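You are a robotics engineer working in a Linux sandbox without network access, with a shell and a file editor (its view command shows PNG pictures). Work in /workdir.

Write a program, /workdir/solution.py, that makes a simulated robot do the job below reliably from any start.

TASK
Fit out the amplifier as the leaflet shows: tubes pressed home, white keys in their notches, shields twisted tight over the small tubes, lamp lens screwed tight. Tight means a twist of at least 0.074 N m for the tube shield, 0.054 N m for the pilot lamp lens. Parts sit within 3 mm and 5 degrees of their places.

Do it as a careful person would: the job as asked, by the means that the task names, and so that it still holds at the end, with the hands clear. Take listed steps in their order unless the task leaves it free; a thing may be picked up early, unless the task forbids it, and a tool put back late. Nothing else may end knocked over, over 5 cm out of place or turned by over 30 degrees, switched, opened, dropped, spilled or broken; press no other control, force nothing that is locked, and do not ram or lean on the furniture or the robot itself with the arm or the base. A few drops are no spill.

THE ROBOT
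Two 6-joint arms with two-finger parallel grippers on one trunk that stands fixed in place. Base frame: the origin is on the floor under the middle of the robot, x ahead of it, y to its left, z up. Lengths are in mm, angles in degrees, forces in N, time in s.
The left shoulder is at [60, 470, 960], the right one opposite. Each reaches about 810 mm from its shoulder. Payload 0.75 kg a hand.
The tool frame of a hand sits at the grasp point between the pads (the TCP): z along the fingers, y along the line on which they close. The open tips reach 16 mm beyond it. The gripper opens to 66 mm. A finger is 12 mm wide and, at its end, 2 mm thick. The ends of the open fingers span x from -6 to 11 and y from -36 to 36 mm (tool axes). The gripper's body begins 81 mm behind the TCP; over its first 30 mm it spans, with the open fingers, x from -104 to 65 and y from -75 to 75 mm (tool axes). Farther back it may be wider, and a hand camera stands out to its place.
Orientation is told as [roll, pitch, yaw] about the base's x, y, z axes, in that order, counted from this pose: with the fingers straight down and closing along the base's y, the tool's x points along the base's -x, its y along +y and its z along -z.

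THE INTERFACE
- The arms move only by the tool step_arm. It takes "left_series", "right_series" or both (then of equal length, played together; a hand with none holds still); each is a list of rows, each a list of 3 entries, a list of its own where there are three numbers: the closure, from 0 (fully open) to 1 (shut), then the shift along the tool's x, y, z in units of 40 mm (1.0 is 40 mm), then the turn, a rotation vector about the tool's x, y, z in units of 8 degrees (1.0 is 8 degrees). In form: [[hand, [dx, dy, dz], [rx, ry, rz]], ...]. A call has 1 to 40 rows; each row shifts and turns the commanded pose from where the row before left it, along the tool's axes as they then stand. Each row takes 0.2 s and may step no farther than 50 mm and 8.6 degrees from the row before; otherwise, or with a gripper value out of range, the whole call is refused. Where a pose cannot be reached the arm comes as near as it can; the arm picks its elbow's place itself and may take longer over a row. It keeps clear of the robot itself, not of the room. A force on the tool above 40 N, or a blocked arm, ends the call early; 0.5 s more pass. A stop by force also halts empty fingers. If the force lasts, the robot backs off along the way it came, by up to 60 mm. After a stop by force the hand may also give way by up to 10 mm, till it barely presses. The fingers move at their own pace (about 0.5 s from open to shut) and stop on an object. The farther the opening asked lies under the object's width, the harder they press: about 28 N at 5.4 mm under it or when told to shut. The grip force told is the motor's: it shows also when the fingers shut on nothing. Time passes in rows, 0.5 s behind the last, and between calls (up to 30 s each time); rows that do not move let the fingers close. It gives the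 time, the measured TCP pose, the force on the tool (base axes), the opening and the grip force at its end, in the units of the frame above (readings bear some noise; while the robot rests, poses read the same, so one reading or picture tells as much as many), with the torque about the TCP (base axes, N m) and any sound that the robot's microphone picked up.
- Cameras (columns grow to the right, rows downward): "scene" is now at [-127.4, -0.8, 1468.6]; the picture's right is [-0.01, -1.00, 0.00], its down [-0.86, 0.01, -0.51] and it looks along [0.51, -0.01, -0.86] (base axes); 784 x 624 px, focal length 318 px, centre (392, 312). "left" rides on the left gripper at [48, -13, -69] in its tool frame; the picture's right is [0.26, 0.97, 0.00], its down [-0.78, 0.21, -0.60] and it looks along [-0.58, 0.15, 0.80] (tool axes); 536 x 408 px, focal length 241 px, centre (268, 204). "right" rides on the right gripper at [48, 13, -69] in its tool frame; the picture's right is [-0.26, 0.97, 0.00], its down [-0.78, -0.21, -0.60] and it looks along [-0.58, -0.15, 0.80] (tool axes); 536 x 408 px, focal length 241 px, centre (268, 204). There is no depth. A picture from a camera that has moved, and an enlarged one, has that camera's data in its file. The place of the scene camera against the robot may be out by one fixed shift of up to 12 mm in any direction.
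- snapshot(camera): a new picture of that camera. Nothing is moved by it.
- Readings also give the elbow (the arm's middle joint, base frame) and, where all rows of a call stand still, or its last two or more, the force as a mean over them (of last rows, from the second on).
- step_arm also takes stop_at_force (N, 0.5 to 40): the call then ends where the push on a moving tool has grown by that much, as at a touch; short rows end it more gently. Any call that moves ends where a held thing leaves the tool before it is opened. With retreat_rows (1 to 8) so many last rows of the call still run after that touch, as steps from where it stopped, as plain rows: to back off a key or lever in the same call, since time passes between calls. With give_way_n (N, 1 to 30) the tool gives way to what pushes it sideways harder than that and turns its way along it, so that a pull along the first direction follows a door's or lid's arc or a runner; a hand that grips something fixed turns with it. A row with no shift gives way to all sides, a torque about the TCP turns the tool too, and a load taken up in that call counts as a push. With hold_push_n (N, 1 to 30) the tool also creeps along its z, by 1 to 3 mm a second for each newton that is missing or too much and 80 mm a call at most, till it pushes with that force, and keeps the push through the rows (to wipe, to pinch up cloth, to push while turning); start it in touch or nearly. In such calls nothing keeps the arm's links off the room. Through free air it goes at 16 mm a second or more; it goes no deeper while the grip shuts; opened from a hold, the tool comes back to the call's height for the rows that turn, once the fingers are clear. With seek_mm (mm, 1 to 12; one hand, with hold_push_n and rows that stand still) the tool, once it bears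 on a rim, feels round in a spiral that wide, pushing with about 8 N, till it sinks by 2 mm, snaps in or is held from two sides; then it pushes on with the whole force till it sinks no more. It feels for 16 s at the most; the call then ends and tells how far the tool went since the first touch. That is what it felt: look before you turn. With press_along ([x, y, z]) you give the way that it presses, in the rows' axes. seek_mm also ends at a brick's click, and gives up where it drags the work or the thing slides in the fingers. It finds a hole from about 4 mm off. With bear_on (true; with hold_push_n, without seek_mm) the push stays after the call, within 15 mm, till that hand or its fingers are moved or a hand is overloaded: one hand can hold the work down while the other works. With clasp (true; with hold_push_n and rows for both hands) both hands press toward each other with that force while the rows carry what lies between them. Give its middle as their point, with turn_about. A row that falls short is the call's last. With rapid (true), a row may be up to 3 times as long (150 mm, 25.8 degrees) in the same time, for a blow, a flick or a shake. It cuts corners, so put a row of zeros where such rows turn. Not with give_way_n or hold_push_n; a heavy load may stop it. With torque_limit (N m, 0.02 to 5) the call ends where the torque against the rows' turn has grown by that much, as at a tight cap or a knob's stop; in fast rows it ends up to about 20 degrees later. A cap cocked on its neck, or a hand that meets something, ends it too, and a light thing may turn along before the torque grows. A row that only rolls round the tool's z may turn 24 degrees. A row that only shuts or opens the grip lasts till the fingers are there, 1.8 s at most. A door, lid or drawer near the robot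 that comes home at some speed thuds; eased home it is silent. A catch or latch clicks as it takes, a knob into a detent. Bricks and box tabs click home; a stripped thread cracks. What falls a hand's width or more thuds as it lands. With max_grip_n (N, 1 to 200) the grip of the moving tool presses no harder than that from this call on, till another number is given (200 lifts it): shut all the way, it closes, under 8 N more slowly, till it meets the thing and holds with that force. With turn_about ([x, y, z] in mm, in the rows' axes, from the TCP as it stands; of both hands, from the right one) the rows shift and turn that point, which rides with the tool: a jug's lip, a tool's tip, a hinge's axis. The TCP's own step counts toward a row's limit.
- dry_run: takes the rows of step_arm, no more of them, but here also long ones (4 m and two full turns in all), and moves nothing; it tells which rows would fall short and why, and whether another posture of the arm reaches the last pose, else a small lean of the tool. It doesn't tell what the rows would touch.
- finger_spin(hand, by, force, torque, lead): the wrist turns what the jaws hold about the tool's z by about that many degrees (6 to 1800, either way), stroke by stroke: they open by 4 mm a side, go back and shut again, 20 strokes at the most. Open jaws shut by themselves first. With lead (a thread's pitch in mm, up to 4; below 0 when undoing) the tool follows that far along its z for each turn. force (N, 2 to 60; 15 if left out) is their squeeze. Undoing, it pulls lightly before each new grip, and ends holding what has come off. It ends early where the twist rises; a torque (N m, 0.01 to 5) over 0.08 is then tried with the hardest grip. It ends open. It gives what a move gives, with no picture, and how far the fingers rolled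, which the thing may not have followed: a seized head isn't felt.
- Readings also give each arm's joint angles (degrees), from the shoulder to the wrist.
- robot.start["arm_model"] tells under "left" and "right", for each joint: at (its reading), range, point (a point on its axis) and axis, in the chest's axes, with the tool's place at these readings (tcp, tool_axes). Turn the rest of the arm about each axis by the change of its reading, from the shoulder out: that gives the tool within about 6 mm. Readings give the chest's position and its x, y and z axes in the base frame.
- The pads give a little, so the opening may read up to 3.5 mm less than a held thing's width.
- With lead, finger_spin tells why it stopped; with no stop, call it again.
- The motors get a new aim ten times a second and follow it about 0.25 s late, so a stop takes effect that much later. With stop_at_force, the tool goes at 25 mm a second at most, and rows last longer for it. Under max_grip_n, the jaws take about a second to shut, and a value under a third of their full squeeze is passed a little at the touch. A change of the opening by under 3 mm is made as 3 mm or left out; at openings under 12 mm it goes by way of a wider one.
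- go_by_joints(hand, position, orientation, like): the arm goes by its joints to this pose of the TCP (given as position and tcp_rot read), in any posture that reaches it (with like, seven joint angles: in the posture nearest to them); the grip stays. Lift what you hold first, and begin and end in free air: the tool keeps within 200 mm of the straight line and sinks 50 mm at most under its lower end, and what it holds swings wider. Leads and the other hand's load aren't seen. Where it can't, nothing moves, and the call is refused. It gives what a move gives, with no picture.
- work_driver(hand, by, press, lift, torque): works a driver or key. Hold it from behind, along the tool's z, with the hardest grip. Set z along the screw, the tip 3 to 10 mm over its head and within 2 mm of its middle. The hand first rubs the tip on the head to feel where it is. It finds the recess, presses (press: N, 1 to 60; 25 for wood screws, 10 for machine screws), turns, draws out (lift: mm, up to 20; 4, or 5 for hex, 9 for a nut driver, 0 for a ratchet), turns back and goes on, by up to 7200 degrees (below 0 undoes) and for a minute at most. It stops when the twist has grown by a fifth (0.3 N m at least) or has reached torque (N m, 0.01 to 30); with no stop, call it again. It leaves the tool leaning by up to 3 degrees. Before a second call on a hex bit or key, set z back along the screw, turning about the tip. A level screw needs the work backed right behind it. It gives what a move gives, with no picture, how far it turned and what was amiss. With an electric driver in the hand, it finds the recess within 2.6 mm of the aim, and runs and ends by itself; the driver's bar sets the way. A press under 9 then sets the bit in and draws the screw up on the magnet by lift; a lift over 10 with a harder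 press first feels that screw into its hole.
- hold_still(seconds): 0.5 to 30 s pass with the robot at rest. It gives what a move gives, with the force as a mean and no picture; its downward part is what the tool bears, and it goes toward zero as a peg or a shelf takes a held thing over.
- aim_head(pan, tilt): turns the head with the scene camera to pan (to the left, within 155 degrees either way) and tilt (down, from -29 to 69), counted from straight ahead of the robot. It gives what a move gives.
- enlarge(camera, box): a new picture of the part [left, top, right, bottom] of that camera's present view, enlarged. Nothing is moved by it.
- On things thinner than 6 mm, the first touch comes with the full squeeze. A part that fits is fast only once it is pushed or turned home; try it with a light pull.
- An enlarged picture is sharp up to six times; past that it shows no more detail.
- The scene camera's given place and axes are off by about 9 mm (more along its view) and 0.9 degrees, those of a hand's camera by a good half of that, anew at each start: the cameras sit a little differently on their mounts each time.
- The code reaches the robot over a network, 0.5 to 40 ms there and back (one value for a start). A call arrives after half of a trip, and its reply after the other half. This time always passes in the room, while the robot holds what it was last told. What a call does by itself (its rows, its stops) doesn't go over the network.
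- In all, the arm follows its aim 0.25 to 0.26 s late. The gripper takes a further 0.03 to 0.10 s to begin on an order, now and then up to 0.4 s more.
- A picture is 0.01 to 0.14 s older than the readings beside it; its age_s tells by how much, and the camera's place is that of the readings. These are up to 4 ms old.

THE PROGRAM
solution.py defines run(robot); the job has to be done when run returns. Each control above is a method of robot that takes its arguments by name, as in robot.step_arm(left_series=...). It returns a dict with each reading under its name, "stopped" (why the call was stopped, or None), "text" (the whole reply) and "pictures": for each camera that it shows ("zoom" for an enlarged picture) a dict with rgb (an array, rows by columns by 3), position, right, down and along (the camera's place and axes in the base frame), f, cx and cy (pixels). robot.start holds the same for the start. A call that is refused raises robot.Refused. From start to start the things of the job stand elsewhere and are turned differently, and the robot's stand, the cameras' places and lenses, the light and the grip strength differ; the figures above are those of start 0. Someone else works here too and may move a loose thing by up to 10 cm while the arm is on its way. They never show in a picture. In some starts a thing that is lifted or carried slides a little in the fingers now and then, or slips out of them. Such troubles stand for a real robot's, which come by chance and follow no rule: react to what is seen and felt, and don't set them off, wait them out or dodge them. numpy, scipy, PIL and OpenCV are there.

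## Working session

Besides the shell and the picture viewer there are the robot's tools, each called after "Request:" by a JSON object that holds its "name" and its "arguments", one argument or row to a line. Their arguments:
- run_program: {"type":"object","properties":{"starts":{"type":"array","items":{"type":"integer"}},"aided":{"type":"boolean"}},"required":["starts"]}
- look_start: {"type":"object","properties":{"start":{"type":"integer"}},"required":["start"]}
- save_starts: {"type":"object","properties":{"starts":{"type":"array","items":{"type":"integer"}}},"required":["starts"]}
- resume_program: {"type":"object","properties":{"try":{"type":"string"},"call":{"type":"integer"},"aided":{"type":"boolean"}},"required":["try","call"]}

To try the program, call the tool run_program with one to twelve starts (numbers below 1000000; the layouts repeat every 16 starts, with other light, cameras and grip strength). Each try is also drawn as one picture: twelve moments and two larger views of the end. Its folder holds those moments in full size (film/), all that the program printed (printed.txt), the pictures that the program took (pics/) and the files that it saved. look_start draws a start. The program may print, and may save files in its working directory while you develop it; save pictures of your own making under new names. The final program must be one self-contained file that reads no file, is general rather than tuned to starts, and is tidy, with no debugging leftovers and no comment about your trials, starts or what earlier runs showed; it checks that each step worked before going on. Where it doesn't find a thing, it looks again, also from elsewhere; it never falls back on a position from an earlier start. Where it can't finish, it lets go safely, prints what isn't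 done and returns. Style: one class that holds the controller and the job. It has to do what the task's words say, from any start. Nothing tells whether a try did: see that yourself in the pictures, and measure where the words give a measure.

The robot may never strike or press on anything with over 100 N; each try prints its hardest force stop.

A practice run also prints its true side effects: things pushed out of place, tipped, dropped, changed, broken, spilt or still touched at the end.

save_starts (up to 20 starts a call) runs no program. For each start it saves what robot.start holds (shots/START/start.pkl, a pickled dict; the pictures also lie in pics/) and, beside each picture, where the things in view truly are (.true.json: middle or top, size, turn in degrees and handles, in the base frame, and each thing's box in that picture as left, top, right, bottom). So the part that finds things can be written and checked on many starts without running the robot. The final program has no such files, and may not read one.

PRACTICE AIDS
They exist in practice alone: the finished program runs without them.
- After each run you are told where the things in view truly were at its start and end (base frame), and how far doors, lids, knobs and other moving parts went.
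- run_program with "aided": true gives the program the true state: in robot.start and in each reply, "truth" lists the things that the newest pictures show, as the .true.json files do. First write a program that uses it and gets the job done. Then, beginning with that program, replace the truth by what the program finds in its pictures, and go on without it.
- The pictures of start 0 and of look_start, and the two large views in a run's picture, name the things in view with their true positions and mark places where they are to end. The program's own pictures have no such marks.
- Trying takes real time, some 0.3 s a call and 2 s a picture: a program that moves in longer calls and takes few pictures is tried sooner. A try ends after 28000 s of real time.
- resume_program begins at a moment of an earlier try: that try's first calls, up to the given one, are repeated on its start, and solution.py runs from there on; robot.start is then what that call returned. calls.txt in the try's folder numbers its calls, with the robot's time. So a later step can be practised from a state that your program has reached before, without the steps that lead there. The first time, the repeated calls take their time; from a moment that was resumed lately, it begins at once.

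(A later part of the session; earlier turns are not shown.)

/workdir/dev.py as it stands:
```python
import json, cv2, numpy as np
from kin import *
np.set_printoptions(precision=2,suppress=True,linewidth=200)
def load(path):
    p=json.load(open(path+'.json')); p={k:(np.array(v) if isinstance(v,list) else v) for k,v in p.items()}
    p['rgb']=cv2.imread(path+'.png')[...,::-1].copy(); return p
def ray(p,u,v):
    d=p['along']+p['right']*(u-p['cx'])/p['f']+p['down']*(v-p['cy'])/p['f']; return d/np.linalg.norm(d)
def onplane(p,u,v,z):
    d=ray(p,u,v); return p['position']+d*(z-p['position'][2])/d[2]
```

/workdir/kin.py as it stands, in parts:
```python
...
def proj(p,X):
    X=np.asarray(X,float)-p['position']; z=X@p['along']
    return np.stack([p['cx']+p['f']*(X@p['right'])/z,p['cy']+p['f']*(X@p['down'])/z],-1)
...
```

Request:
{"name": "run_program", "arguments": {
  "starts": [24,25,26,27,28,29,30,31],
  "aided": true
}}

```text
start 24: the program ran to its end; ended at 22 s after 28 calls; force stops 0; side effects: none; picture: runs/011_start24/film.png
truly, at the start (base frame, mm): amplifier chassis middle [624.0, -67.0, 801.0], turned -90.0 degrees; power tube middle [627.0, 317.0, 793.0], turned -49.0 degrees; power tube middle [629.0, 250.0, 793.0], turned -144.0 degrees; rectifier tube middle [630.0, 178.0, 787.0], turned -64.0 degrees; small glass tube middle [569.0, 317.0, 779.0], turned -89.0 degrees; small glass tube middle [570.0, 247.0, 779.0], turned -89.0 degrees; small glass tube middle [526.0, 180.0, 750.0], turned 73.0 degrees; tube shield middle [564.0, -351.0, 763.0], turned 107.0 degrees; tube shield middle [611.0, -380.0, 763.0], turned 75.0 degrees; tube shield middle [442.0, -409.0, 754.0], turned -175.0 degrees; pilot lamp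 lens middle [591.0, -444.0, 749.0], turned -76.0 degrees; shield board middle [593.0, -346.0, 744.0], turned -94.0 degrees
truly, at the end (base frame, mm): amplifier chassis middle [624.0, -67.0, 801.0], turned -90.0 degrees; power tube middle [627.0, 317.0, 793.0], turned -49.0 degrees; power tube middle [629.0, 250.0, 793.0], turned -144.0 degrees; rectifier tube middle [630.0, 178.0, 787.0], turned -64.0 degrees; small glass tube middle [569.0, 317.0, 779.0], turned -89.0 degrees; small glass tube middle [570.0, 247.0, 779.0], turned -89.0 degrees; small glass tube middle [526.0, 180.0, 750.0], turned 73.0 degrees; tube shield middle [564.0, -351.0, 763.0], turned 107.0 degrees; tube shield middle [611.0, -380.0, 763.0], turned 75.0 degrees; tube shield middle [442.0, -409.0, 754.0], turned -175.0 degrees; pilot lamp lens middle [591.0, -444.0, 749.0], turned -76.0 degrees

start 25: the program ran to its end; ended at 25 s after 32 calls; force stops 0; side effects: none; picture: runs/011_start25/film.png
truly, at the start (base frame, mm): amplifier chassis middle [520.0, -15.0, 801.0], turned -90.0 degrees; power tube middle [524.0, 380.0, 793.0], turned -48.0 degrees; power tube middle [527.0, 313.0, 793.0], turned -143.0 degrees; rectifier tube middle [530.0, 241.0, 787.0], turned -63.0 degrees; small glass tube middle [390.0, 288.0, 750.0], turned -23.0 degrees; small glass tube middle [468.0, 309.0, 779.0], turned -88.0 degrees; small glass tube middle [418.0, 412.0, 750.0], turned 79.0 degrees; tube shield middle [591.0, -253.0, 753.0], turned -15.0 degrees; tube shield middle [478.0, -283.0, 763.0], turned 79.0 degrees; tube shield middle [443.0, -355.0, 762.0], turned -57.0 degrees; pilot lamp lens middle [487.0, -374.0, 758.0], turned 33.0 degrees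; tube holder middle [500.0, 310.0, 749.0], turned -88.0 degrees; shield board middle [505.0, -305.0, 744.0], turned -90.0 degrees
truly, at the end (base frame, mm): amplifier chassis middle [520.0, -15.0, 801.0], turned -90.0 degrees; power tube middle [524.0, 380.0, 793.0], turned -48.0 degrees; power tube middle [527.0, 313.0, 793.0], turned -143.0 degrees; rectifier tube middle [530.0, 241.0, 787.0], turned -63.0 degrees; small glass tube middle [390.0, 288.0, 750.0], turned -23.0 degrees; small glass tube middle [468.0, 309.0, 779.0], turned -88.0 degrees; small glass tube middle [418.0, 412.0, 750.0], turned 79.0 degrees; tube shield middle [591.0, -253.0, 753.0], turned -15.0 degrees; tube shield middle [478.0, -283.0, 763.0], turned 79.0 degrees; tube shield middle [443.0, -355.0, 762.0], turned -57.0 degrees; pilot lamp lens middle [487.0, -374.0, 758.0], turned 33.0 degrees

start 26: the program ran to its end; ended at 25 s after 32 calls; force stops 0; side effects: none; picture: runs/011_start26/film.png
truly, at the start (base frame, mm): amplifier chassis middle [520.0, -15.0, 801.0], turned -90.0 degrees; power tube middle [488.0, 431.0, 754.0], turned 93.0 degrees; power tube middle [532.0, 296.0, 793.0], turned -145.0 degrees; rectifier tube middle [531.0, 224.0, 787.0], turned -65.0 degrees; small glass tube middle [557.0, 411.0, 750.0], turned -91.0 degrees; small glass tube middle [433.0, 181.0, 750.0], turned -17.0 degrees; small glass tube middle [473.0, 225.0, 779.0], turned -90.0 degrees; tube shield middle [578.0, -249.0, 753.0], turned 0.0 degrees; tube shield middle [477.0, -208.0, 760.0], turned 53.0 degrees; tube shield middle [452.0, -495.0, 754.0], turned -109.0 degrees; pilot lamp lens middle [450.0, -286.0, 758.0], turned -139.0 degrees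; tube holder middle [505.0, 295.0, 749.0], turned -90.0 degrees; shield board middle [505.0, -305.0, 744.0], turned -90.0 degrees; red patch lead middle [642.0, 330.0, 748.0]; red plug middle [621.0, 436.0, 751.0], turned 0.0 degrees; grey cable mat middle [680.0, 355.0, 742.0], turned -90.0 degrees
truly, at the end (base frame, mm): amplifier chassis middle [520.0, -15.0, 801.0], turned -90.0 degrees; power tube middle [488.0, 431.0, 754.0], turned 93.0 degrees; power tube middle [532.0, 296.0, 793.0], turned -145.0 degrees; rectifier tube middle [531.0, 224.0, 787.0], turned -65.0 degrees; small glass tube middle [557.0, 411.0, 750.0], turned -91.0 degrees; small glass tube middle [433.0, 181.0, 750.0], turned -17.0 degrees; small glass tube middle [473.0, 225.0, 779.0], turned -90.0 degrees; tube shield middle [578.0, -249.0, 753.0], turned 0.0 degrees; tube shield middle [477.0, -208.0, 760.0], turned 53.0 degrees; tube shield middle [452.0, -495.0, 754.0], turned -109.0 degrees; pilot lamp lens middle [450.0, -286.0, 758.0], turned -139.0 degrees

start 27: the program ran to its end; ended at 25 s after 28 calls; force stops 0; side effects: none; picture: runs/011_start27/film.png
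truly, at the start (base frame, mm): amplifier chassis middle [520.0, -65.0, 801.0], turned -90.0 degrees; power tube middle [531.0, 314.0, 793.0], turned -50.0 degrees; power tube middle [532.0, 247.0, 793.0], turned -145.0 degrees; rectifier tube middle [585.0, 194.0, 755.0], turned 169.0 degrees; small glass tube middle [473.0, 315.0, 779.0], turned -90.0 degrees; small glass tube middle [473.0, 245.0, 779.0], turned -90.0 degrees; small glass tube middle [407.0, 173.0, 751.0], turned 149.0 degrees; tube shield middle [473.0, -290.0, 763.0], turned -48.0 degrees; tube shield middle [578.0, -418.0, 753.0], turned 0.0 degrees; tube shield middle [525.0, -290.0, 763.0], turned 161.0 degrees; pilot lamp lens middle [578.0, -268.0, 749.0], turned 27.0 degrees; shield board middle [505.0, -355.0, 744.0], turned -90.0 degrees; tube holder middle [505.0, 245.0, 749.0], turned -90.0 degrees; yellow patch lead middle [641.0, -410.0, 748.0]; amplifier leaflet middle [761.0, -67.0, 873.0], turned -89.0 degrees
truly, at the end (base frame, mm): amplifier chassis middle [520.0, -65.0, 801.0], turned -90.0 degrees; power tube middle [531.0, 314.0, 793.0], turned -50.0 degrees; power tube middle [532.0, 247.0, 793.0], turned -145.0 degrees; rectifier tube middle [585.0, 194.0, 755.0], turned 169.0 degrees; small glass tube middle [473.0, 315.0, 779.0], turned -90.0 degrees; small glass tube middle [473.0, 245.0, 779.0], turned -90.0 degrees; small glass tube middle [407.0, 173.0, 751.0], turned 149.0 degrees; tube shield middle [473.0, -290.0, 763.0], turned -48.0 degrees; tube shield middle [578.0, -418.0, 753.0], turned 0.0 degrees; tube shield middle [525.0, -290.0, 763.0], turned 161.0 degrees; pilot lamp lens middle [578.0, -268.0, 749.0], turned 27.0 degrees

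start 28: the program ran to its end; ended at 24 s after 32 calls; force stops 0; side effects: none; picture: runs/011_start28/film.png
truly, at the start (base frame, mm): amplifier chassis middle [530.0, -10.0, 801.0], turned -92.0 degrees; power tube middle [465.0, 422.0, 755.0], turned -90.0 degrees; power tube middle [529.0, 303.0, 793.0], turned -143.0 degrees; rectifier tube middle [530.0, 231.0, 787.0], turned -63.0 degrees; small glass tube middle [468.0, 370.0, 779.0], turned -88.0 degrees; small glass tube middle [470.0, 300.0, 779.0], turned -88.0 degrees; small glass tube middle [472.0, 230.0, 779.0], turned -88.0 degrees; tube shield middle [439.0, -310.0, 763.0], turned 60.0 degrees; tube shield middle [515.0, -384.0, 763.0], turned 73.0 degrees; tube shield middle [495.0, -269.0, 763.0], turned -170.0 degrees; pilot lamp lens middle [431.0, -239.0, 749.0], turned -132.0 degrees; tube holder middle [502.0, 301.0, 749.0], turned -88.0 degrees; shield board middle [496.0, -324.0, 744.0], turned -102.0 degrees
truly, at the end (base frame, mm): amplifier chassis middle [530.0, -10.0, 801.0], turned -92.0 degrees; power tube middle [465.0, 422.0, 755.0], turned -90.0 degrees; power tube middle [529.0, 303.0, 793.0], turned -143.0 degrees; rectifier tube middle [530.0, 231.0, 787.0], turned -63.0 degrees; small glass tube middle [468.0, 370.0, 779.0], turned -88.0 degrees; small glass tube middle [470.0, 300.0, 779.0], turned -88.0 degrees; small glass tube middle [472.0, 230.0, 779.0], turned -88.0 degrees; tube shield middle [439.0, -310.0, 763.0], turned 60.0 degrees; tube shield middle [515.0, -384.0, 763.0], turned 73.0 degrees; tube shield middle [495.0, -269.0, 763.0], turned -170.0 degrees; pilot lamp lens middle [431.0, -239.0, 749.0], turned -132.0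 degrees

start 29: the program ran to its end; ended at 24 s after 32 calls; force stops 0; side effects: none; picture: runs/011_start29/film.png
truly, at the start (base frame, mm): amplifier chassis middle [520.0, -15.0, 801.0], turned -90.0 degrees; power tube middle [462.0, 428.0, 755.0], turned 96.0 degrees; power tube middle [583.0, 317.0, 756.0], turned -176.0 degrees; rectifier tube middle [531.0, 224.0, 787.0], turned -65.0 degrees; small glass tube middle [432.0, 190.0, 750.0], turned 23.0 degrees; small glass tube middle [433.0, 327.0, 750.0], turned 6.0 degrees; small glass tube middle [422.0, 271.0, 750.0], turned 134.0 degrees; tube shield middle [468.0, -353.0, 763.0], turned -180.0 degrees; tube shield middle [460.0, -241.0, 762.0], turned 65.0 degrees; tube shield middle [572.0, -461.0, 754.0], turned -39.0 degrees; pilot lamp lens middle [529.0, -259.0, 758.0], turned 85.0 degrees; tube holder middle [505.0, 295.0, 749.0], turned -90.0 degrees; shield board middle [505.0, -305.0, 744.0], turned -90.0 degrees; red patch lead middle [642.0, 330.0, 748.0]; red plug middle [621.0, 436.0, 751.0], turned 0.0 degrees; grey cable mat middle [680.0, 355.0, 742.0], turned -90.0 degrees
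truly, at the end (base frame, mm): amplifier chassis middle [520.0, -15.0, 801.0], turned -90.0 degrees; power tube middle [462.0, 428.0, 755.0], turned 96.0 degrees; power tube middle [583.0, 317.0, 756.0], turned -176.0 degrees; rectifier tube middle [531.0, 224.0, 787.0], turned -65.0 degrees; small glass tube middle [432.0, 190.0, 750.0], turned 23.0 degrees; small glass tube middle [433.0, 327.0, 750.0], turned 6.0 degrees; small glass tube middle [422.0, 271.0, 750.0], turned 134.0 degrees; tube shield middle [468.0, -353.0, 763.0], turned -180.0 degrees; tube shield middle [460.0, -241.0, 762.0], turned 65.0 degrees; tube shield middle [572.0, -461.0, 754.0], turned -39.0 degrees; pilot lamp lens middle [529.0, -259.0, 758.0], turned 85.0 degrees

start 30: the program crashed; ended at 8 s after 10 calls; force stops 0; side effects: none; picture: runs/011_start30/film.png
truly, at the start (base frame, mm): amplifier chassis middle [529.0, -54.0, 801.0], turned -92.0 degrees; power tube middle [440.0, 366.0, 755.0], turned 93.0 degrees; power tube middle [532.0, 246.0, 793.0], turned -145.0 degrees; rectifier tube middle [531.0, 174.0, 787.0], turned -65.0 degrees; small glass tube middle [473.0, 315.0, 779.0], turned -90.0 degrees; small glass tube middle [421.0, 221.0, 750.0], turned 159.0 degrees; small glass tube middle [473.0, 175.0, 779.0], turned -90.0 degrees; tube shield middle [515.0, -389.0, 762.0], turned -146.0 degrees; tube shield middle [431.0, -386.0, 762.0], turned -69.0 degrees; tube shield middle [406.0, -288.0, 754.0], turned 177.0 degrees; pilot lamp lens middle [580.0, -361.0, 749.0], turned 3.0 degrees; tube holder middle [505.0, 245.0, 749.0], turned -90.0 degrees; red patch lead middle [642.0, 280.0, 748.0]
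truly, at the end (base frame, mm): amplifier chassis middle [529.0, -54.0, 801.0], turned -92.0 degrees; power tube middle [440.0, 366.0, 755.0], turned 93.0 degrees; power tube middle [532.0, 246.0, 793.0], turned -145.0 degrees; rectifier tube middle [531.0, 174.0, 787.0], turned -65.0 degrees; small glass tube middle [473.0, 315.0, 779.0], turned -90.0 degrees; small glass tube middle [421.0, 221.0, 750.0], turned 159.0 degrees; small glass tube middle [473.0, 175.0, 779.0], turned -90.0 degrees; tube shield middle [515.0, -389.0, 762.0], turned -146.0 degrees; tube shield middle [431.0, -386.0, 762.0], turned -69.0 degrees; tube shield middle [406.0, -288.0, 754.0], turned 177.0 degrees; pilot lamp lens middle [580.0, -361.0, 749.0], turned 3.0 degrees
Traceback (most recent call last):
  File "solution.py", line 19, in run
    keep('tile',robot.enlarge(camera='scene',box=[int(u),int(v),int(u+w),int(v+h)]))
                ~~~~~~~~~~~~~^^^^^^^^^^^^^^^^^^^^^^^^^^^^^^^^^^^^^^^^^^^^^^^^^^^^^^
Refused: 844 is not a number from 0 to 784

start 31: the program ran to its end; ended at 25 s after 32 calls; force stops 0; side effects: none; picture: runs/011_start31/film.png
truly, at the start (base frame, mm): amplifier chassis middle [570.0, 35.0, 801.0], turned -90.0 degrees; power tube middle [523.0, 518.0, 754.0], turned 180.0 degrees; power tube middle [582.0, 346.0, 793.0], turned -145.0 degrees; rectifier tube middle [638.0, 238.0, 755.0], turned -22.0 degrees; small glass tube middle [607.0, 528.0, 751.0], turned 91.0 degrees; small glass tube middle [510.0, 213.0, 750.0], turned -90.0 degrees; small glass tube middle [456.0, 308.0, 750.0], turned -144.0 degrees; tube shield middle [483.0, -264.0, 761.0], turned -144.0 degrees; tube shield middle [491.0, -322.0,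 762.0], turned -36.0 degrees; tube shield middle [546.0, -259.0, 763.0], turned 158.0 degrees; pilot lamp lens middle [505.0, -213.0, 758.0], turned -59.0 degrees; tube holder middle [555.0, 345.0, 749.0], turned -90.0 degrees; shield board middle [548.0, -266.0, 744.0], turned -91.0 degrees
truly, at the end (base frame, mm): amplifier chassis middle [570.0, 35.0, 801.0], turned -90.0 degrees; power tube middle [523.0, 518.0, 754.0], turned 180.0 degrees; power tube middle [582.0, 346.0, 793.0], turned -145.0 degrees; rectifier tube middle [638.0, 238.0, 755.0], turned -22.0 degrees; small glass tube middle [607.0, 528.0, 751.0], turned 91.0 degrees; small glass tube middle [510.0, 213.0, 750.0], turned -90.0 degrees; small glass tube middle [456.0, 308.0, 750.0], turned -144.0 degrees; tube shield middle [483.0, -264.0, 761.0], turned -144.0 degrees; tube shield middle [491.0, -322.0, 762.0], turned -36.0 degrees; tube shield middle [546.0, -259.0, 763.0], turned 158.0 degrees; pilot lamp lens middle [505.0, -213.0, 758.0], turned -59.0 degrees
```

```bash
cd /workdir; ls; cat > ds.py <<'EOF'
from dev import *
import pickle, glob
def survey(s):
    d=glob.glob(f'/workdir/runs/01[01]_start{s}/log.pkl')
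    return pickle.load(open(d[0],'rb')) if d else None
def stitch(tiles):
    f=tiles[0]['f']; cx=max(t['cx'] for t in tiles); cy=max(t['cy'] for t in tiles)
    W=int(round(max(cx-t['cx']+t['rgb'].shape[1] for t in tiles))); H=int(round(max(cy-t['cy']+t['rgb'].shape[0] for t in tiles)))
    im=np.zeros((H,W,3),np.uint8)
    for t in tiles:
        u=int(round(cx-t['cx'])); v=int(round(cy-t['cy'])); h,w=t['rgb'].shape[:2]; im[v:v+h,u:u+w]=t['rgb'][:H-v,:W-u]
    return dict(tiles[0],rgb=im,cx=cx,cy=cy)
EOF
python3 -c "
from ds import *
rows=[]
for s in (17,19,22,23,27,31):
    L=survey(s); t=[l[1] for l in L if l[0]=='tile']; print(s,[(x['f'],x['cx'],x['cy'],x['rgb'].shape) for x in t[:2]],len(t))
    p=stitch(t); ch=[x['centre'] for x in L[0][3] if 'chassis' in x['name']][0]
    uv=proj(p,[[ch[0]+150,ch[1]+520,760],[ch[0]-150,ch[1]-480,740]]).astype(int).clip(0)
    c=p['rgb'][uv[0,1]:uv[1,1],uv[0,0]:uv[1,0],::-1]; c=cv2.resize(c,(1500,int(1500*c.shape[0]/c.shape[1])),interpolation=cv2.INTER_AREA); rows.append(c)
cv2.imwrite('tmp/m.png',np.vstack(rows))
"
```

```text
__pycache__
ba.py
ba2.py
dev.py
kin.py
mont.py
pics
runs
selfcal.py
shots
show2.py
showlog.py
solution.py
start0
tmp
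17 [(1581.7, 1298.0, 249.6, (624, 784, 3)), (1581.7, 514.3, 249.6, (624, 784, 3))] 4
19 [(1557.3, 1283.1, 249.6, (624, 784, 3)), (1557.3, 499.3, 249.6, (624, 784, 3))] 4
22 [(1819.4, 1492.7, 284.5, (624, 784, 3)), (1819.4, 709.0, 284.5, (624, 784, 3))] 8
23 [(1554.4, 1278.1, 244.6, (624, 784, 3)), (1554.4, 494.3, 244.6, (624, 784, 3))] 4
27 [(1610.0, 1323.0, 254.6, (624, 784, 3)), (1610.0, 539.3, 254.6, (624, 784, 3))] 4
31 [(1741.2, 1427.8, 279.6, (624, 784, 3)), (1741.2, 644.1, 279.6, (624, 784, 3))] 8
```

View /workdir/tmp/m.png

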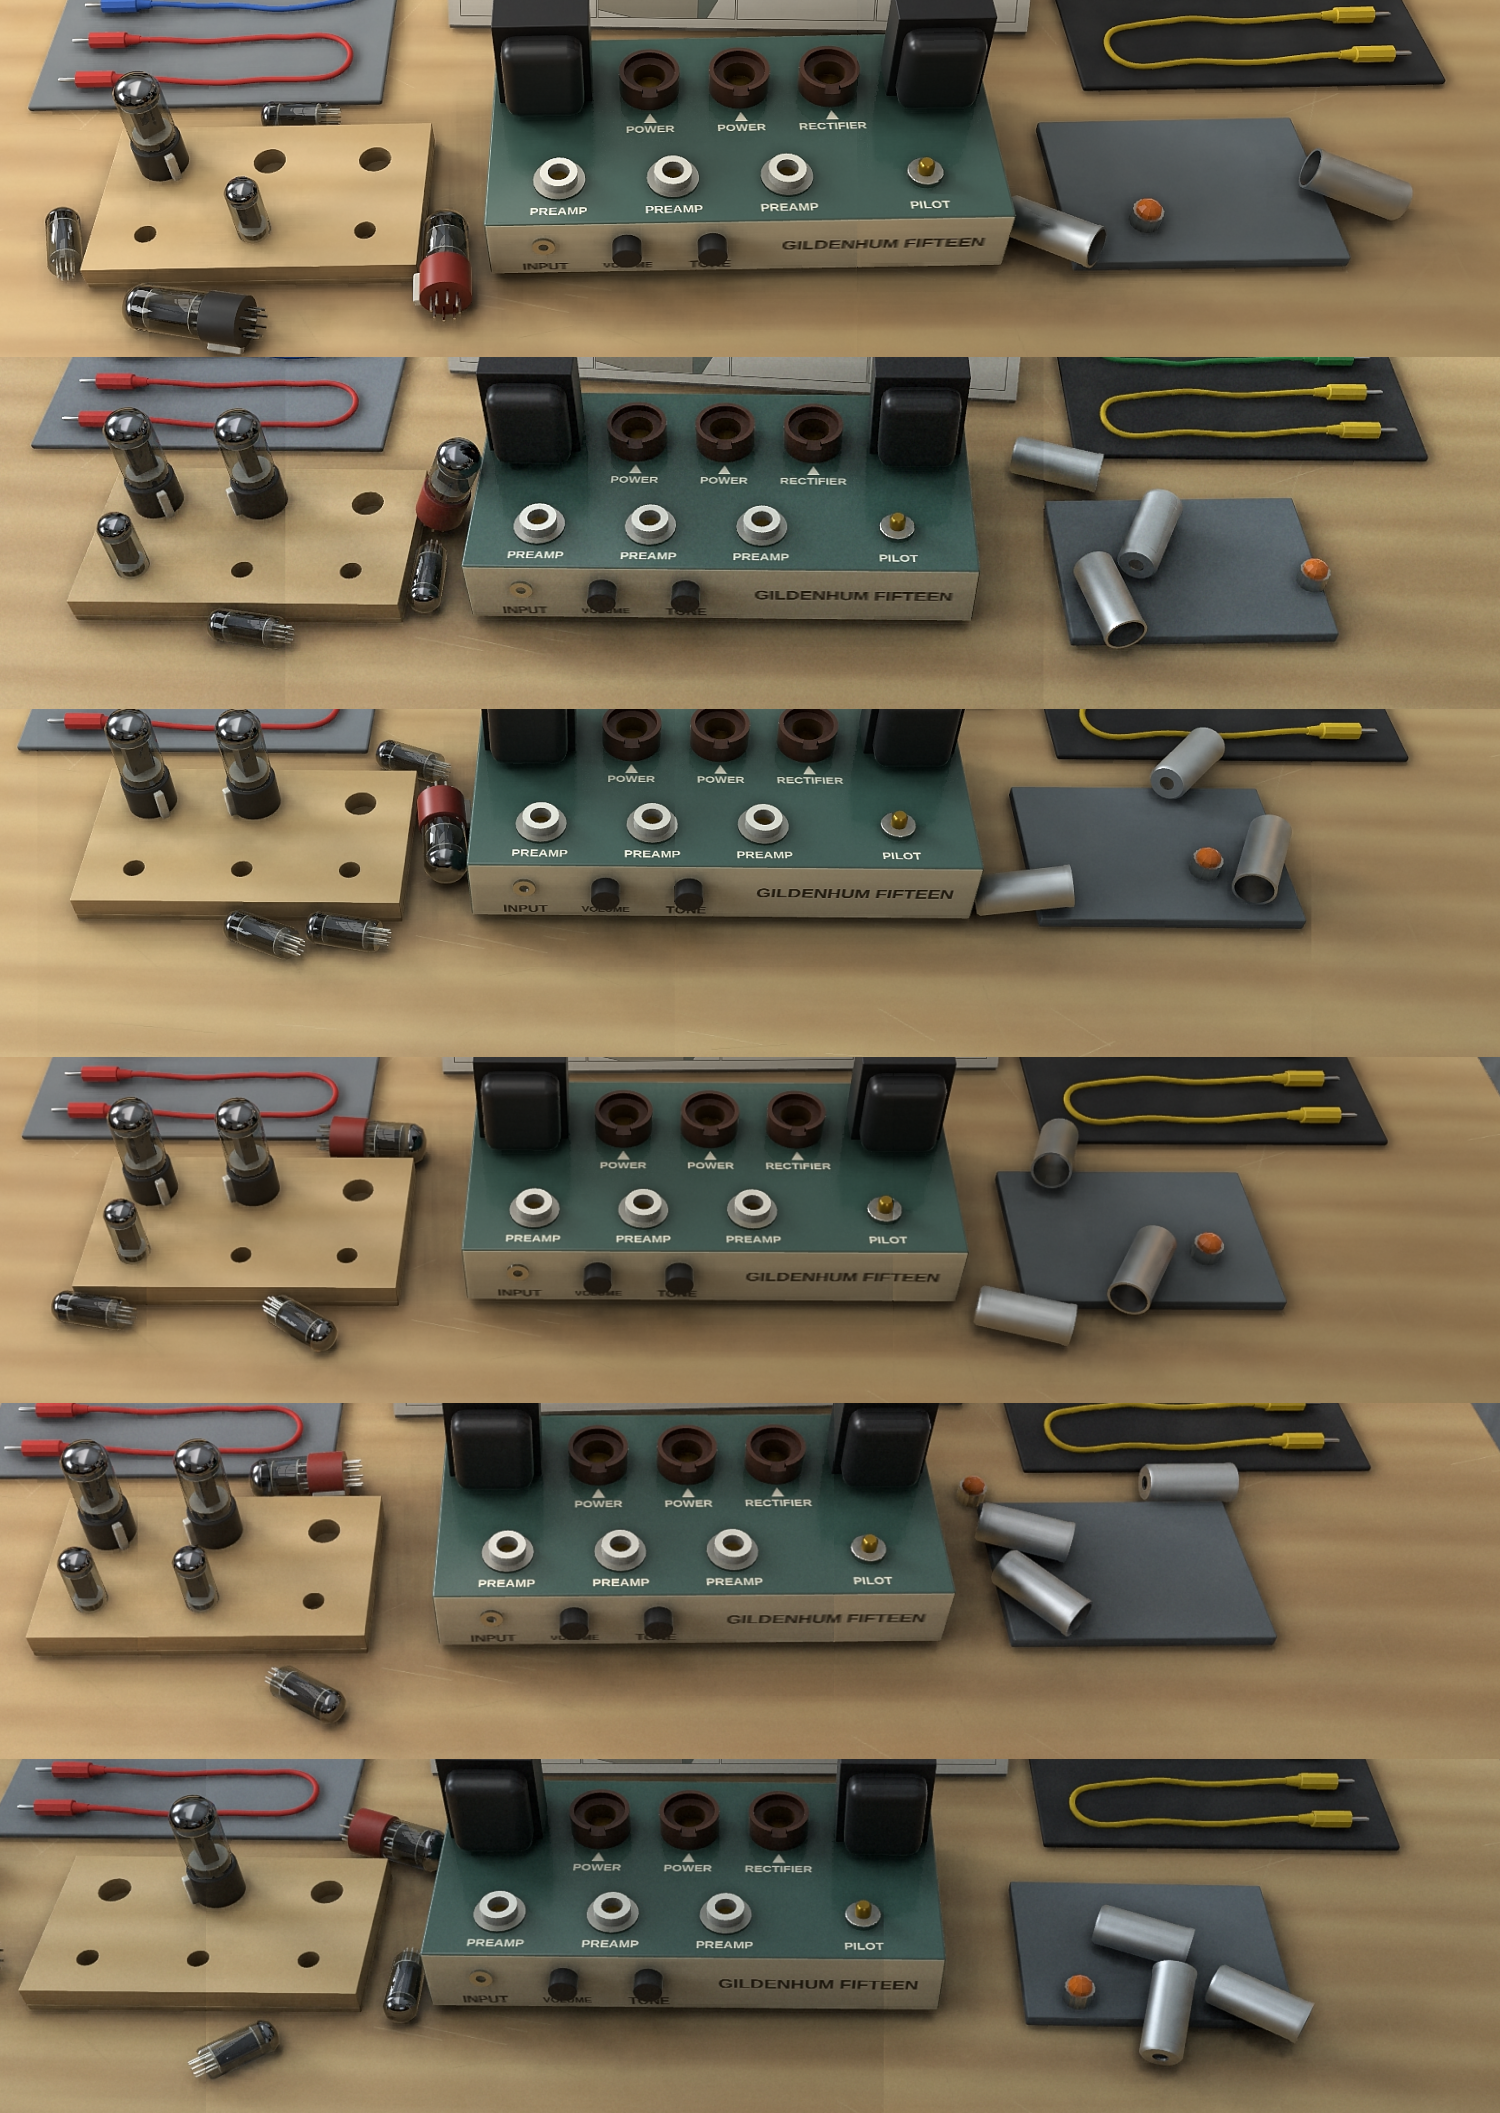

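```bash
cd /workdir && ls && cat kin.py && cat dev.py ds.py mont.py && cat solution.py
```

```text
__pycache__
ba.py
ba2.py
dev.py
ds.py
kin.py
mont.py
pics
runs
selfcal.py
shots
show2.py
showlog.py
solution.py
start0
tmp
import numpy as np
from scipy.spatial.transform import Rotation as Rot
DOWN = np.diag([-1., 1., -1.])
def rv(v): return Rot.from_rotvec(v).as_matrix()
def rpy2R(rpy): return Rot.from_euler('xyz', rpy, degrees=True).as_matrix() @ DOWN
def R2rpy(R): return Rot.from_matrix(R @ DOWN).as_euler('xyz', degrees=True)
def pose(R, p):
    T = np.eye(4); T[:3,:3] = R; T[:3,3] = p; return T
def inv(T):
    return pose(T[:3,:3].T, -T[:3,:3].T @ T[:3,3])
def Rz(a): c,s=np.cos(a),np.sin(a); return np.array([[c,-s,0],[s,c,0],[0,0,1.]])
def Ry(a): c,s=np.cos(a),np.sin(a); return np.array([[c,0,s],[0,1.,0],[-s,0,c]])
UP=np.hypot(300,60); OFF=np.arctan2(60,300); FORE=300.; HAND=199.7
SIGN={'left':np.array([-1,1,1,-1,1,-1.]),'right':np.ones(6)}
SH={'left':np.array([60,470,960.]),'right':np.array([60,-470,960.])}
def fk(side,q):
    q=np.radians(q)*SIGN[side]
    R1=Rz(q[0]); e=SH[side]+R1@Ry(q[1]+OFF)@[0,0,UP]
    R3=R1@Ry(q[1]+q[2]); w=e+R3@[0,0,FORE]
    R=R3@Rz(q[3])@Ry(q[4])@Rz(q[5])
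    return pose(R,w+R[:,2]*HAND)
def ik(side,T,near=None):
    w=T[:3,3]-T[:3,2]*HAND-SH[side]
    d=np.linalg.norm(w)
    c=(d*d-UP*UP-FORE*FORE)/(2*UP*FORE)
    if abs(c)>1: return None
    b=np.arccos(c); q0=np.arctan2(w[1],w[0])
    a=np.arctan2(np.hypot(w[0],w[1]),w[2])-np.arctan2(FORE*np.sin(b),UP+FORE*c)
    M=(Rz(q0)@Ry(a+b)).T@T[:3,:3]
    q4=np.arccos(np.clip(M[2,2],-1,1)); q3=np.arctan2(M[1,2],M[0,2]); q5=np.arctan2(M[2,1],-M[2,0])
    wr=lambda x:(x+np.pi)%(2*np.pi)-np.pi
    S=[np.degrees([q0,a-OFF,b+OFF,q3,q4,q5])*SIGN[side],np.degrees([q0,a-OFF,b+OFF,wr(q3+np.pi),-q4,wr(q5+np.pi)])*SIGN[side]]
    if near is None: return S[0]
    return min(S,key=lambda s:np.abs(s-near).sum())
def joints(r,side): return np.array(r[side+'_joint angles'])[[0,1,3,4,5,6]]
def meas(r,side): return pose(rpy2R(r[side+'_tcp_rot']),r[side+'_position'])
def tilted(p,az,tilt,roll=0):
    return pose(Rz(np.radians(az))@Ry(np.radians(180-tilt))@Rz(np.radians(roll)),p)
def rows(A,B,grip,step=30,turn=6,n=None):
    D=inv(A)@B; v=Rot.from_matrix(D[:3,:3]).as_rotvec()
    n=n or max(1,int(np.ceil(max(np.linalg.norm(D[:3,3])/step,np.degrees(np.linalg.norm(v))/turn))))
    out=[]
    for i in range(n):
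        Ri=rv(v*i/n)
        out.append([grip,(Ri.T@D[:3,3]/n/40).tolist(),(np.degrees(v)/n/8).tolist()])
    return out
def proj(p,X):
    X=np.asarray(X,float)-p['position']; z=X@p['along']
    return np.stack([p['cx']+p['f']*(X@p['right'])/z,p['cy']+p['f']*(X@p['down'])/z],-1)
def zoom(robot,cam,p,X,k):
    h,w=p['rgb'].shape[:2] if 'rgb' in p else (408,536)
    u,v=proj(p,X); u=np.clip(u,w/k/2,w-w/k/2); v=np.clip(v,h/k/2,h-h/k/2)
    return robot.enlarge(camera=cam,box=[float(u-w/k/2),float(v-h/k/2),float(u+w/k/2),float(v+h/k/2)])
import json, cv2, numpy as np
from kin import *
np.set_printoptions(precision=2,suppress=True,linewidth=200)
def load(path):
    p=json.load(open(path+'.json')); p={k:(np.array(v) if isinstance(v,list) else v) for k,v in p.items()}
    p['rgb']=cv2.imread(path+'.png')[...,::-1].copy(); return p
def ray(p,u,v):
    d=p['along']+p['right']*(u-p['cx'])/p['f']+p['down']*(v-p['cy'])/p['f']; return d/np.linalg.norm(d)
def onplane(p,u,v,z):
    d=ray(p,u,v); return p['position']+d*(z-p['position'][2])/d[2]
from dev import *
import pickle, glob
def survey(s):
    d=glob.glob(f'/workdir/runs/01[01]_start{s}/log.pkl')
    return pickle.load(open(d[0],'rb')) if d else None
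def stitch(tiles):
    f=tiles[0]['f']; cx=max(t['cx'] for t in tiles); cy=max(t['cy'] for t in tiles)
    W=int(round(max(cx-t['cx']+t['rgb'].shape[1] for t in tiles))); H=int(round(max(cy-t['cy']+t['rgb'].shape[0] for t in tiles)))
    im=np.zeros((H,W,3),np.uint8)
    for t in tiles:
        u=int(round(cx-t['cx'])); v=int(round(cy-t['cy'])); h,w=t['rgb'].shape[:2]; im[v:v+h,u:u+w]=t['rgb'][:H-v,:W-u]
    return dict(tiles[0],rgb=im,cx=cx,cy=cy)
import sys, cv2, numpy as np
# usage: mont.py out cols width files...
out, cols, w = sys.argv[1], int(sys.argv[2]), int(sys.argv[3])
ims=[]
for f in sys.argv[4:]:
    im=cv2.imread(f)
    im=cv2.resize(im,(w,int(im.shape[0]*w/im.shape[1])),interpolation=cv2.INTER_AREA if w<im.shape[1] else cv2.INTER_CUBIC)
    cv2.putText(im,f.split('/')[-1][:-4],(3,14),0,0.45,(0,255,255),1)
    ims.append(im)
h=max(i.shape[0] for i in ims)
ims=[np.pad(i,((0,h-i.shape[0]),(0,0),(0,0))) for i in ims]
while len(ims)%cols: ims.append(np.zeros_like(ims[0]))
cv2.imwrite(out,np.vstack([np.hstack(ims[i:i+cols]) for i in range(0,len(ims),cols)]))
import numpy as np, os, sys, time, pickle
sys.path.insert(0,'/workdir')
from kin import *
def run(robot):
    log=[]; last={}
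    def go(h,T):
        return robot.go_by_joints(hand=h, position=T[:3,3].tolist(), orientation=R2rpy(T[:3,:3]).tolist())
    def keep(tag,r):
        p=list(r['pictures'].values())[0]
        log.append((tag,p,{k:v for k,v in last.items() if k!='pictures'},r.get('truth'))); return p
    for h,s in (('left',1),('right',-1)):
        last=go(h,tilted([300,s*720,1020],0,0))
    last=robot.aim_head(pan=0,tilt=49); last=robot.hold_still(seconds=0.5)
    sc=keep('scene',robot.snapshot(camera='scene'))
    uv=proj(sc,[[x,y,z] for x in (290,700) for y in (-640,640) for z in (740,800)])
    lo=np.floor(uv.min(0)); hi=uv.max(0); w,h=157,125
    for v in np.arange(lo[1],hi[1],h):
        for u in np.arange(lo[0],hi[0],w):
            keep('tile',robot.enlarge(camera='scene',box=[int(u),int(v),int(u+w),int(v+h)]))
    ch=np.array([t['centre'] for t in log[0][3] if 'chassis' in t['name']][0])
    keep('chassis',zoom(robot,'scene',sc,ch,4))
    for h,s in (('left',1),('right',-1)):
        sh=SH[h]; d=(ch-sh)*[1,1,0]; az=np.degrees(np.arctan2(d[1],d[0])); d/=np.linalg.norm(d)
        for back,z,da,tl in ((150,900,0,25),(150,880,-s*25,35)):
            e=Rz(np.radians(da))@d; P=ch-e*back; P[2]=z
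            try: go(h,tilted(P,az+da,tl))
            except robot.Refused: print('refused'); continue
            last=robot.hold_still(seconds=0.5)
            pic=keep(h,robot.snapshot(camera=h)); keep(h+'z',zoom(robot,h,pic,ch-[10,0,10],2))
        go(h,tilted([300,s*720,1020],0,0))
    pickle.dump(log,open('log.pkl','wb'))
```

View /workdir/start0/pics/000_scene.png

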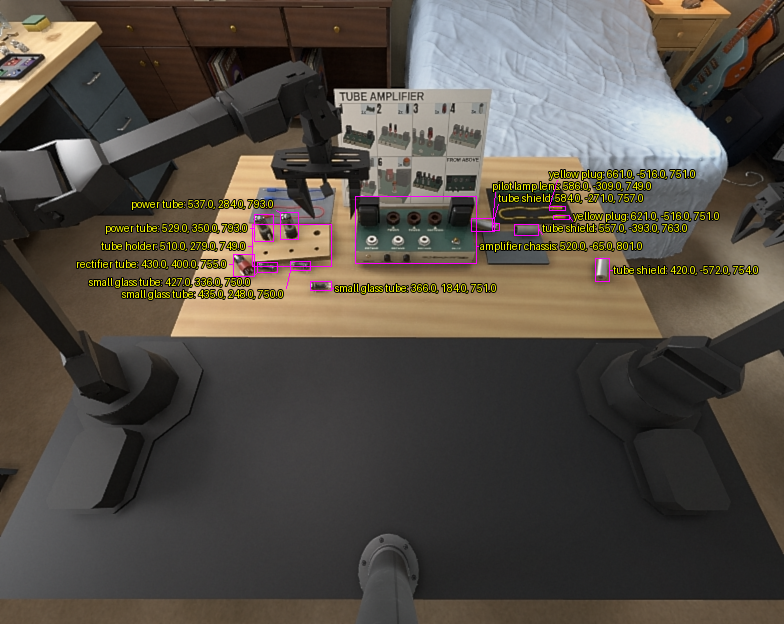

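```bash
cd /workdir && ls runs tmp | head -100 && python -c "
from ds import *
L=survey(17)
st=stitch([p for t,p,_,_ in L if t=='tile'])
print(st['rgb'].shape)
cv2.imwrite('tmp/st17.png',cv2.resize(st['rgb'][...,::-1],None,fx=0.6,fy=0.6,interpolation=cv2.INTER_AREA))
for t in L[0][3]: print(t)
"
```

```text
runs:
002_start0
003_start0
004_start0
005_start0
006_start0
007_start0
008_start0
008_start1
008_start2
008_start8
009_start3
009_start4
009_start5
010_start16
010_start17
010_start18
010_start19
010_start20
010_start21
010_start22
010_start23
011_start24
011_start25
011_start26
011_start27
011_start28
011_start29
011_start30
011_start31

tmp:
all0.png
all1.png
m.png
m2.png
vs.pkl
vs2.pkl
(624, 3135, 3)
{'name': 'amplifier chassis', 'centre': [520.0, -65.0, 801.0], 'size': [320.0, 172.0, 123.0], 'yaw': -90.0, 'tilt': 0, 'foot_top_z': [740.0, 863.0]}
{'name': 'power tube', 'centre': [532.0, 314.0, 793.0], 'size': [32.0, 36.0, 88.0], 'yaw': -50.0, 'tilt': 0, 'foot_top_z': [748.0, 837.0]}
{'name': 'power tube', 'centre': [411.0, 273.0, 754.0], 'size': [32.0, 36.0, 88.0], 'yaw': 166.0, 'tilt': 92, 'foot_top_z': [728.0, 780.0]}
{'name': 'rectifier tube', 'centre': [448.0, 124.0, 755.0], 'size': [32.0, 36.0, 76.0], 'yaw': 80.0, 'tilt': 92, 'foot_top_z': [735.0, 775.0]}
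{'name': 'small glass tube', 'centre': [581.0, 233.0, 750.0], 'size': [21.0, 21.0, 54.0], 'yaw': -92.0, 'tilt': 90, 'foot_top_z': [740.0, 761.0]}
{'name': 'small glass tube', 'centre': [473.0, 245.0, 779.0], 'size': [21.0, 21.0, 54.0], 'yaw': -90.0, 'tilt': 0, 'foot_top_z': [752.0, 806.0]}
{'name': 'small glass tube', 'centre': [473.0, 369.0, 750.0], 'size': [21.0, 21.0, 54.0], 'yaw': -163.0, 'tilt': 90, 'foot_top_z': [740.0, 761.0]}
{'name': 'tube shield', 'centre': [463.0, -256.0, 759.0], 'size': [27.0, 27.0, 60.0], 'yaw': 134.0, 'tilt': 102, 'foot_top_z': [735.0, 783.0]}
{'name': 'tube shield', 'centre': [495.0, -456.0, 759.0], 'size': [27.0, 27.0, 60.0], 'yaw': -112.0, 'tilt': 102, 'foot_top_z': [740.0, 779.0]}
{'name': 'tube shield', 'centre': [322.0, -450.0, 754.0], 'size': [27.0, 27.0, 60.0], 'yaw': -176.0, 'tilt': 90, 'foot_top_z': [736.0, 772.0]}
{'name': 'pilot lamp lens', 'centre': [477.0, -320.0, 758.0], 'size': [19.0, 19.0, 18.0], 'yaw': 70.0, 'tilt': 0, 'foot_top_z': [749.0, 767.0]}
```

View /workdir/tmp/st17.png

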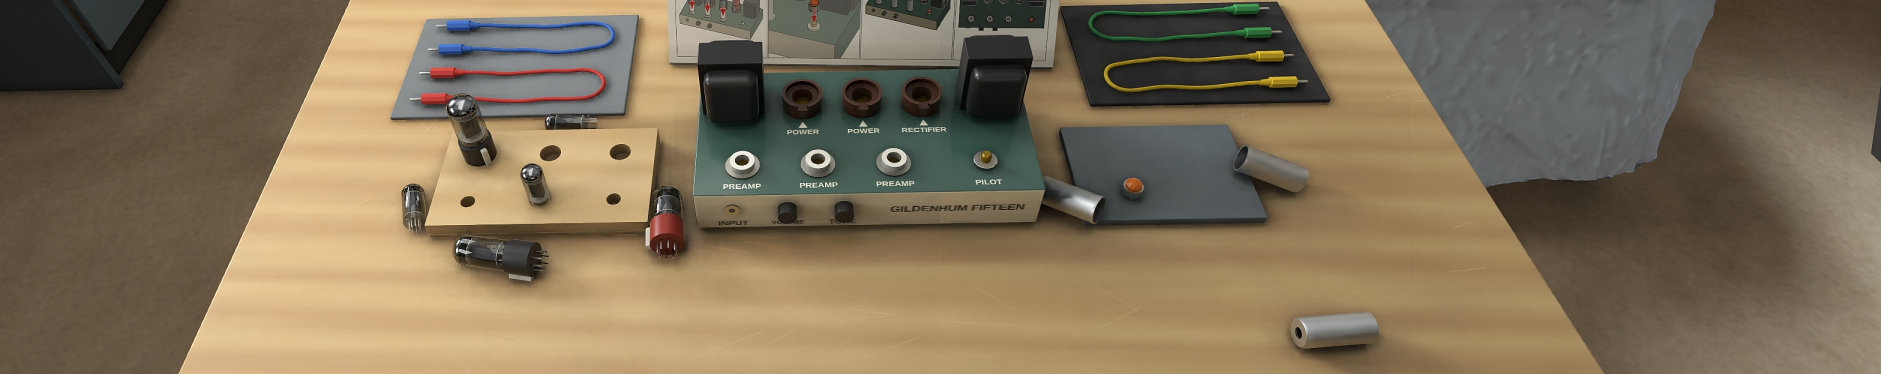

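```bash
cd /workdir && python -c "
from ds import *
ims=[]
for s in list(range(16,30))+[31]:
    L=survey(s)
    st=stitch([p for t,p,_,_ in L if t=='tile'])
    ch=np.array([t['centre'] for t in L[0][3] if 'chassis' in t['name']][0])
    u,v=proj(st,ch)
    im=np.pad(st['rgb'],((0,40),(400,400),(0,0)))[:620,int(u)+400-1050:int(u)+400+1100]
    im=cv2.resize(im[...,::-1],(980,283),interpolation=cv2.INTER_AREA)
    cv2.putText(im,str(s),(5,20),0,0.7,(0,255,255),2)
    ims.append(im)
ims.append(ims[0]*0)
for k in range(2):
    cv2.imwrite(f'tmp/all{k}.png',np.vstack([np.hstack(ims[8*k+2*i:8*k+2*i+2]) for i in range(4)]))
"
```

```text
(no output)
```

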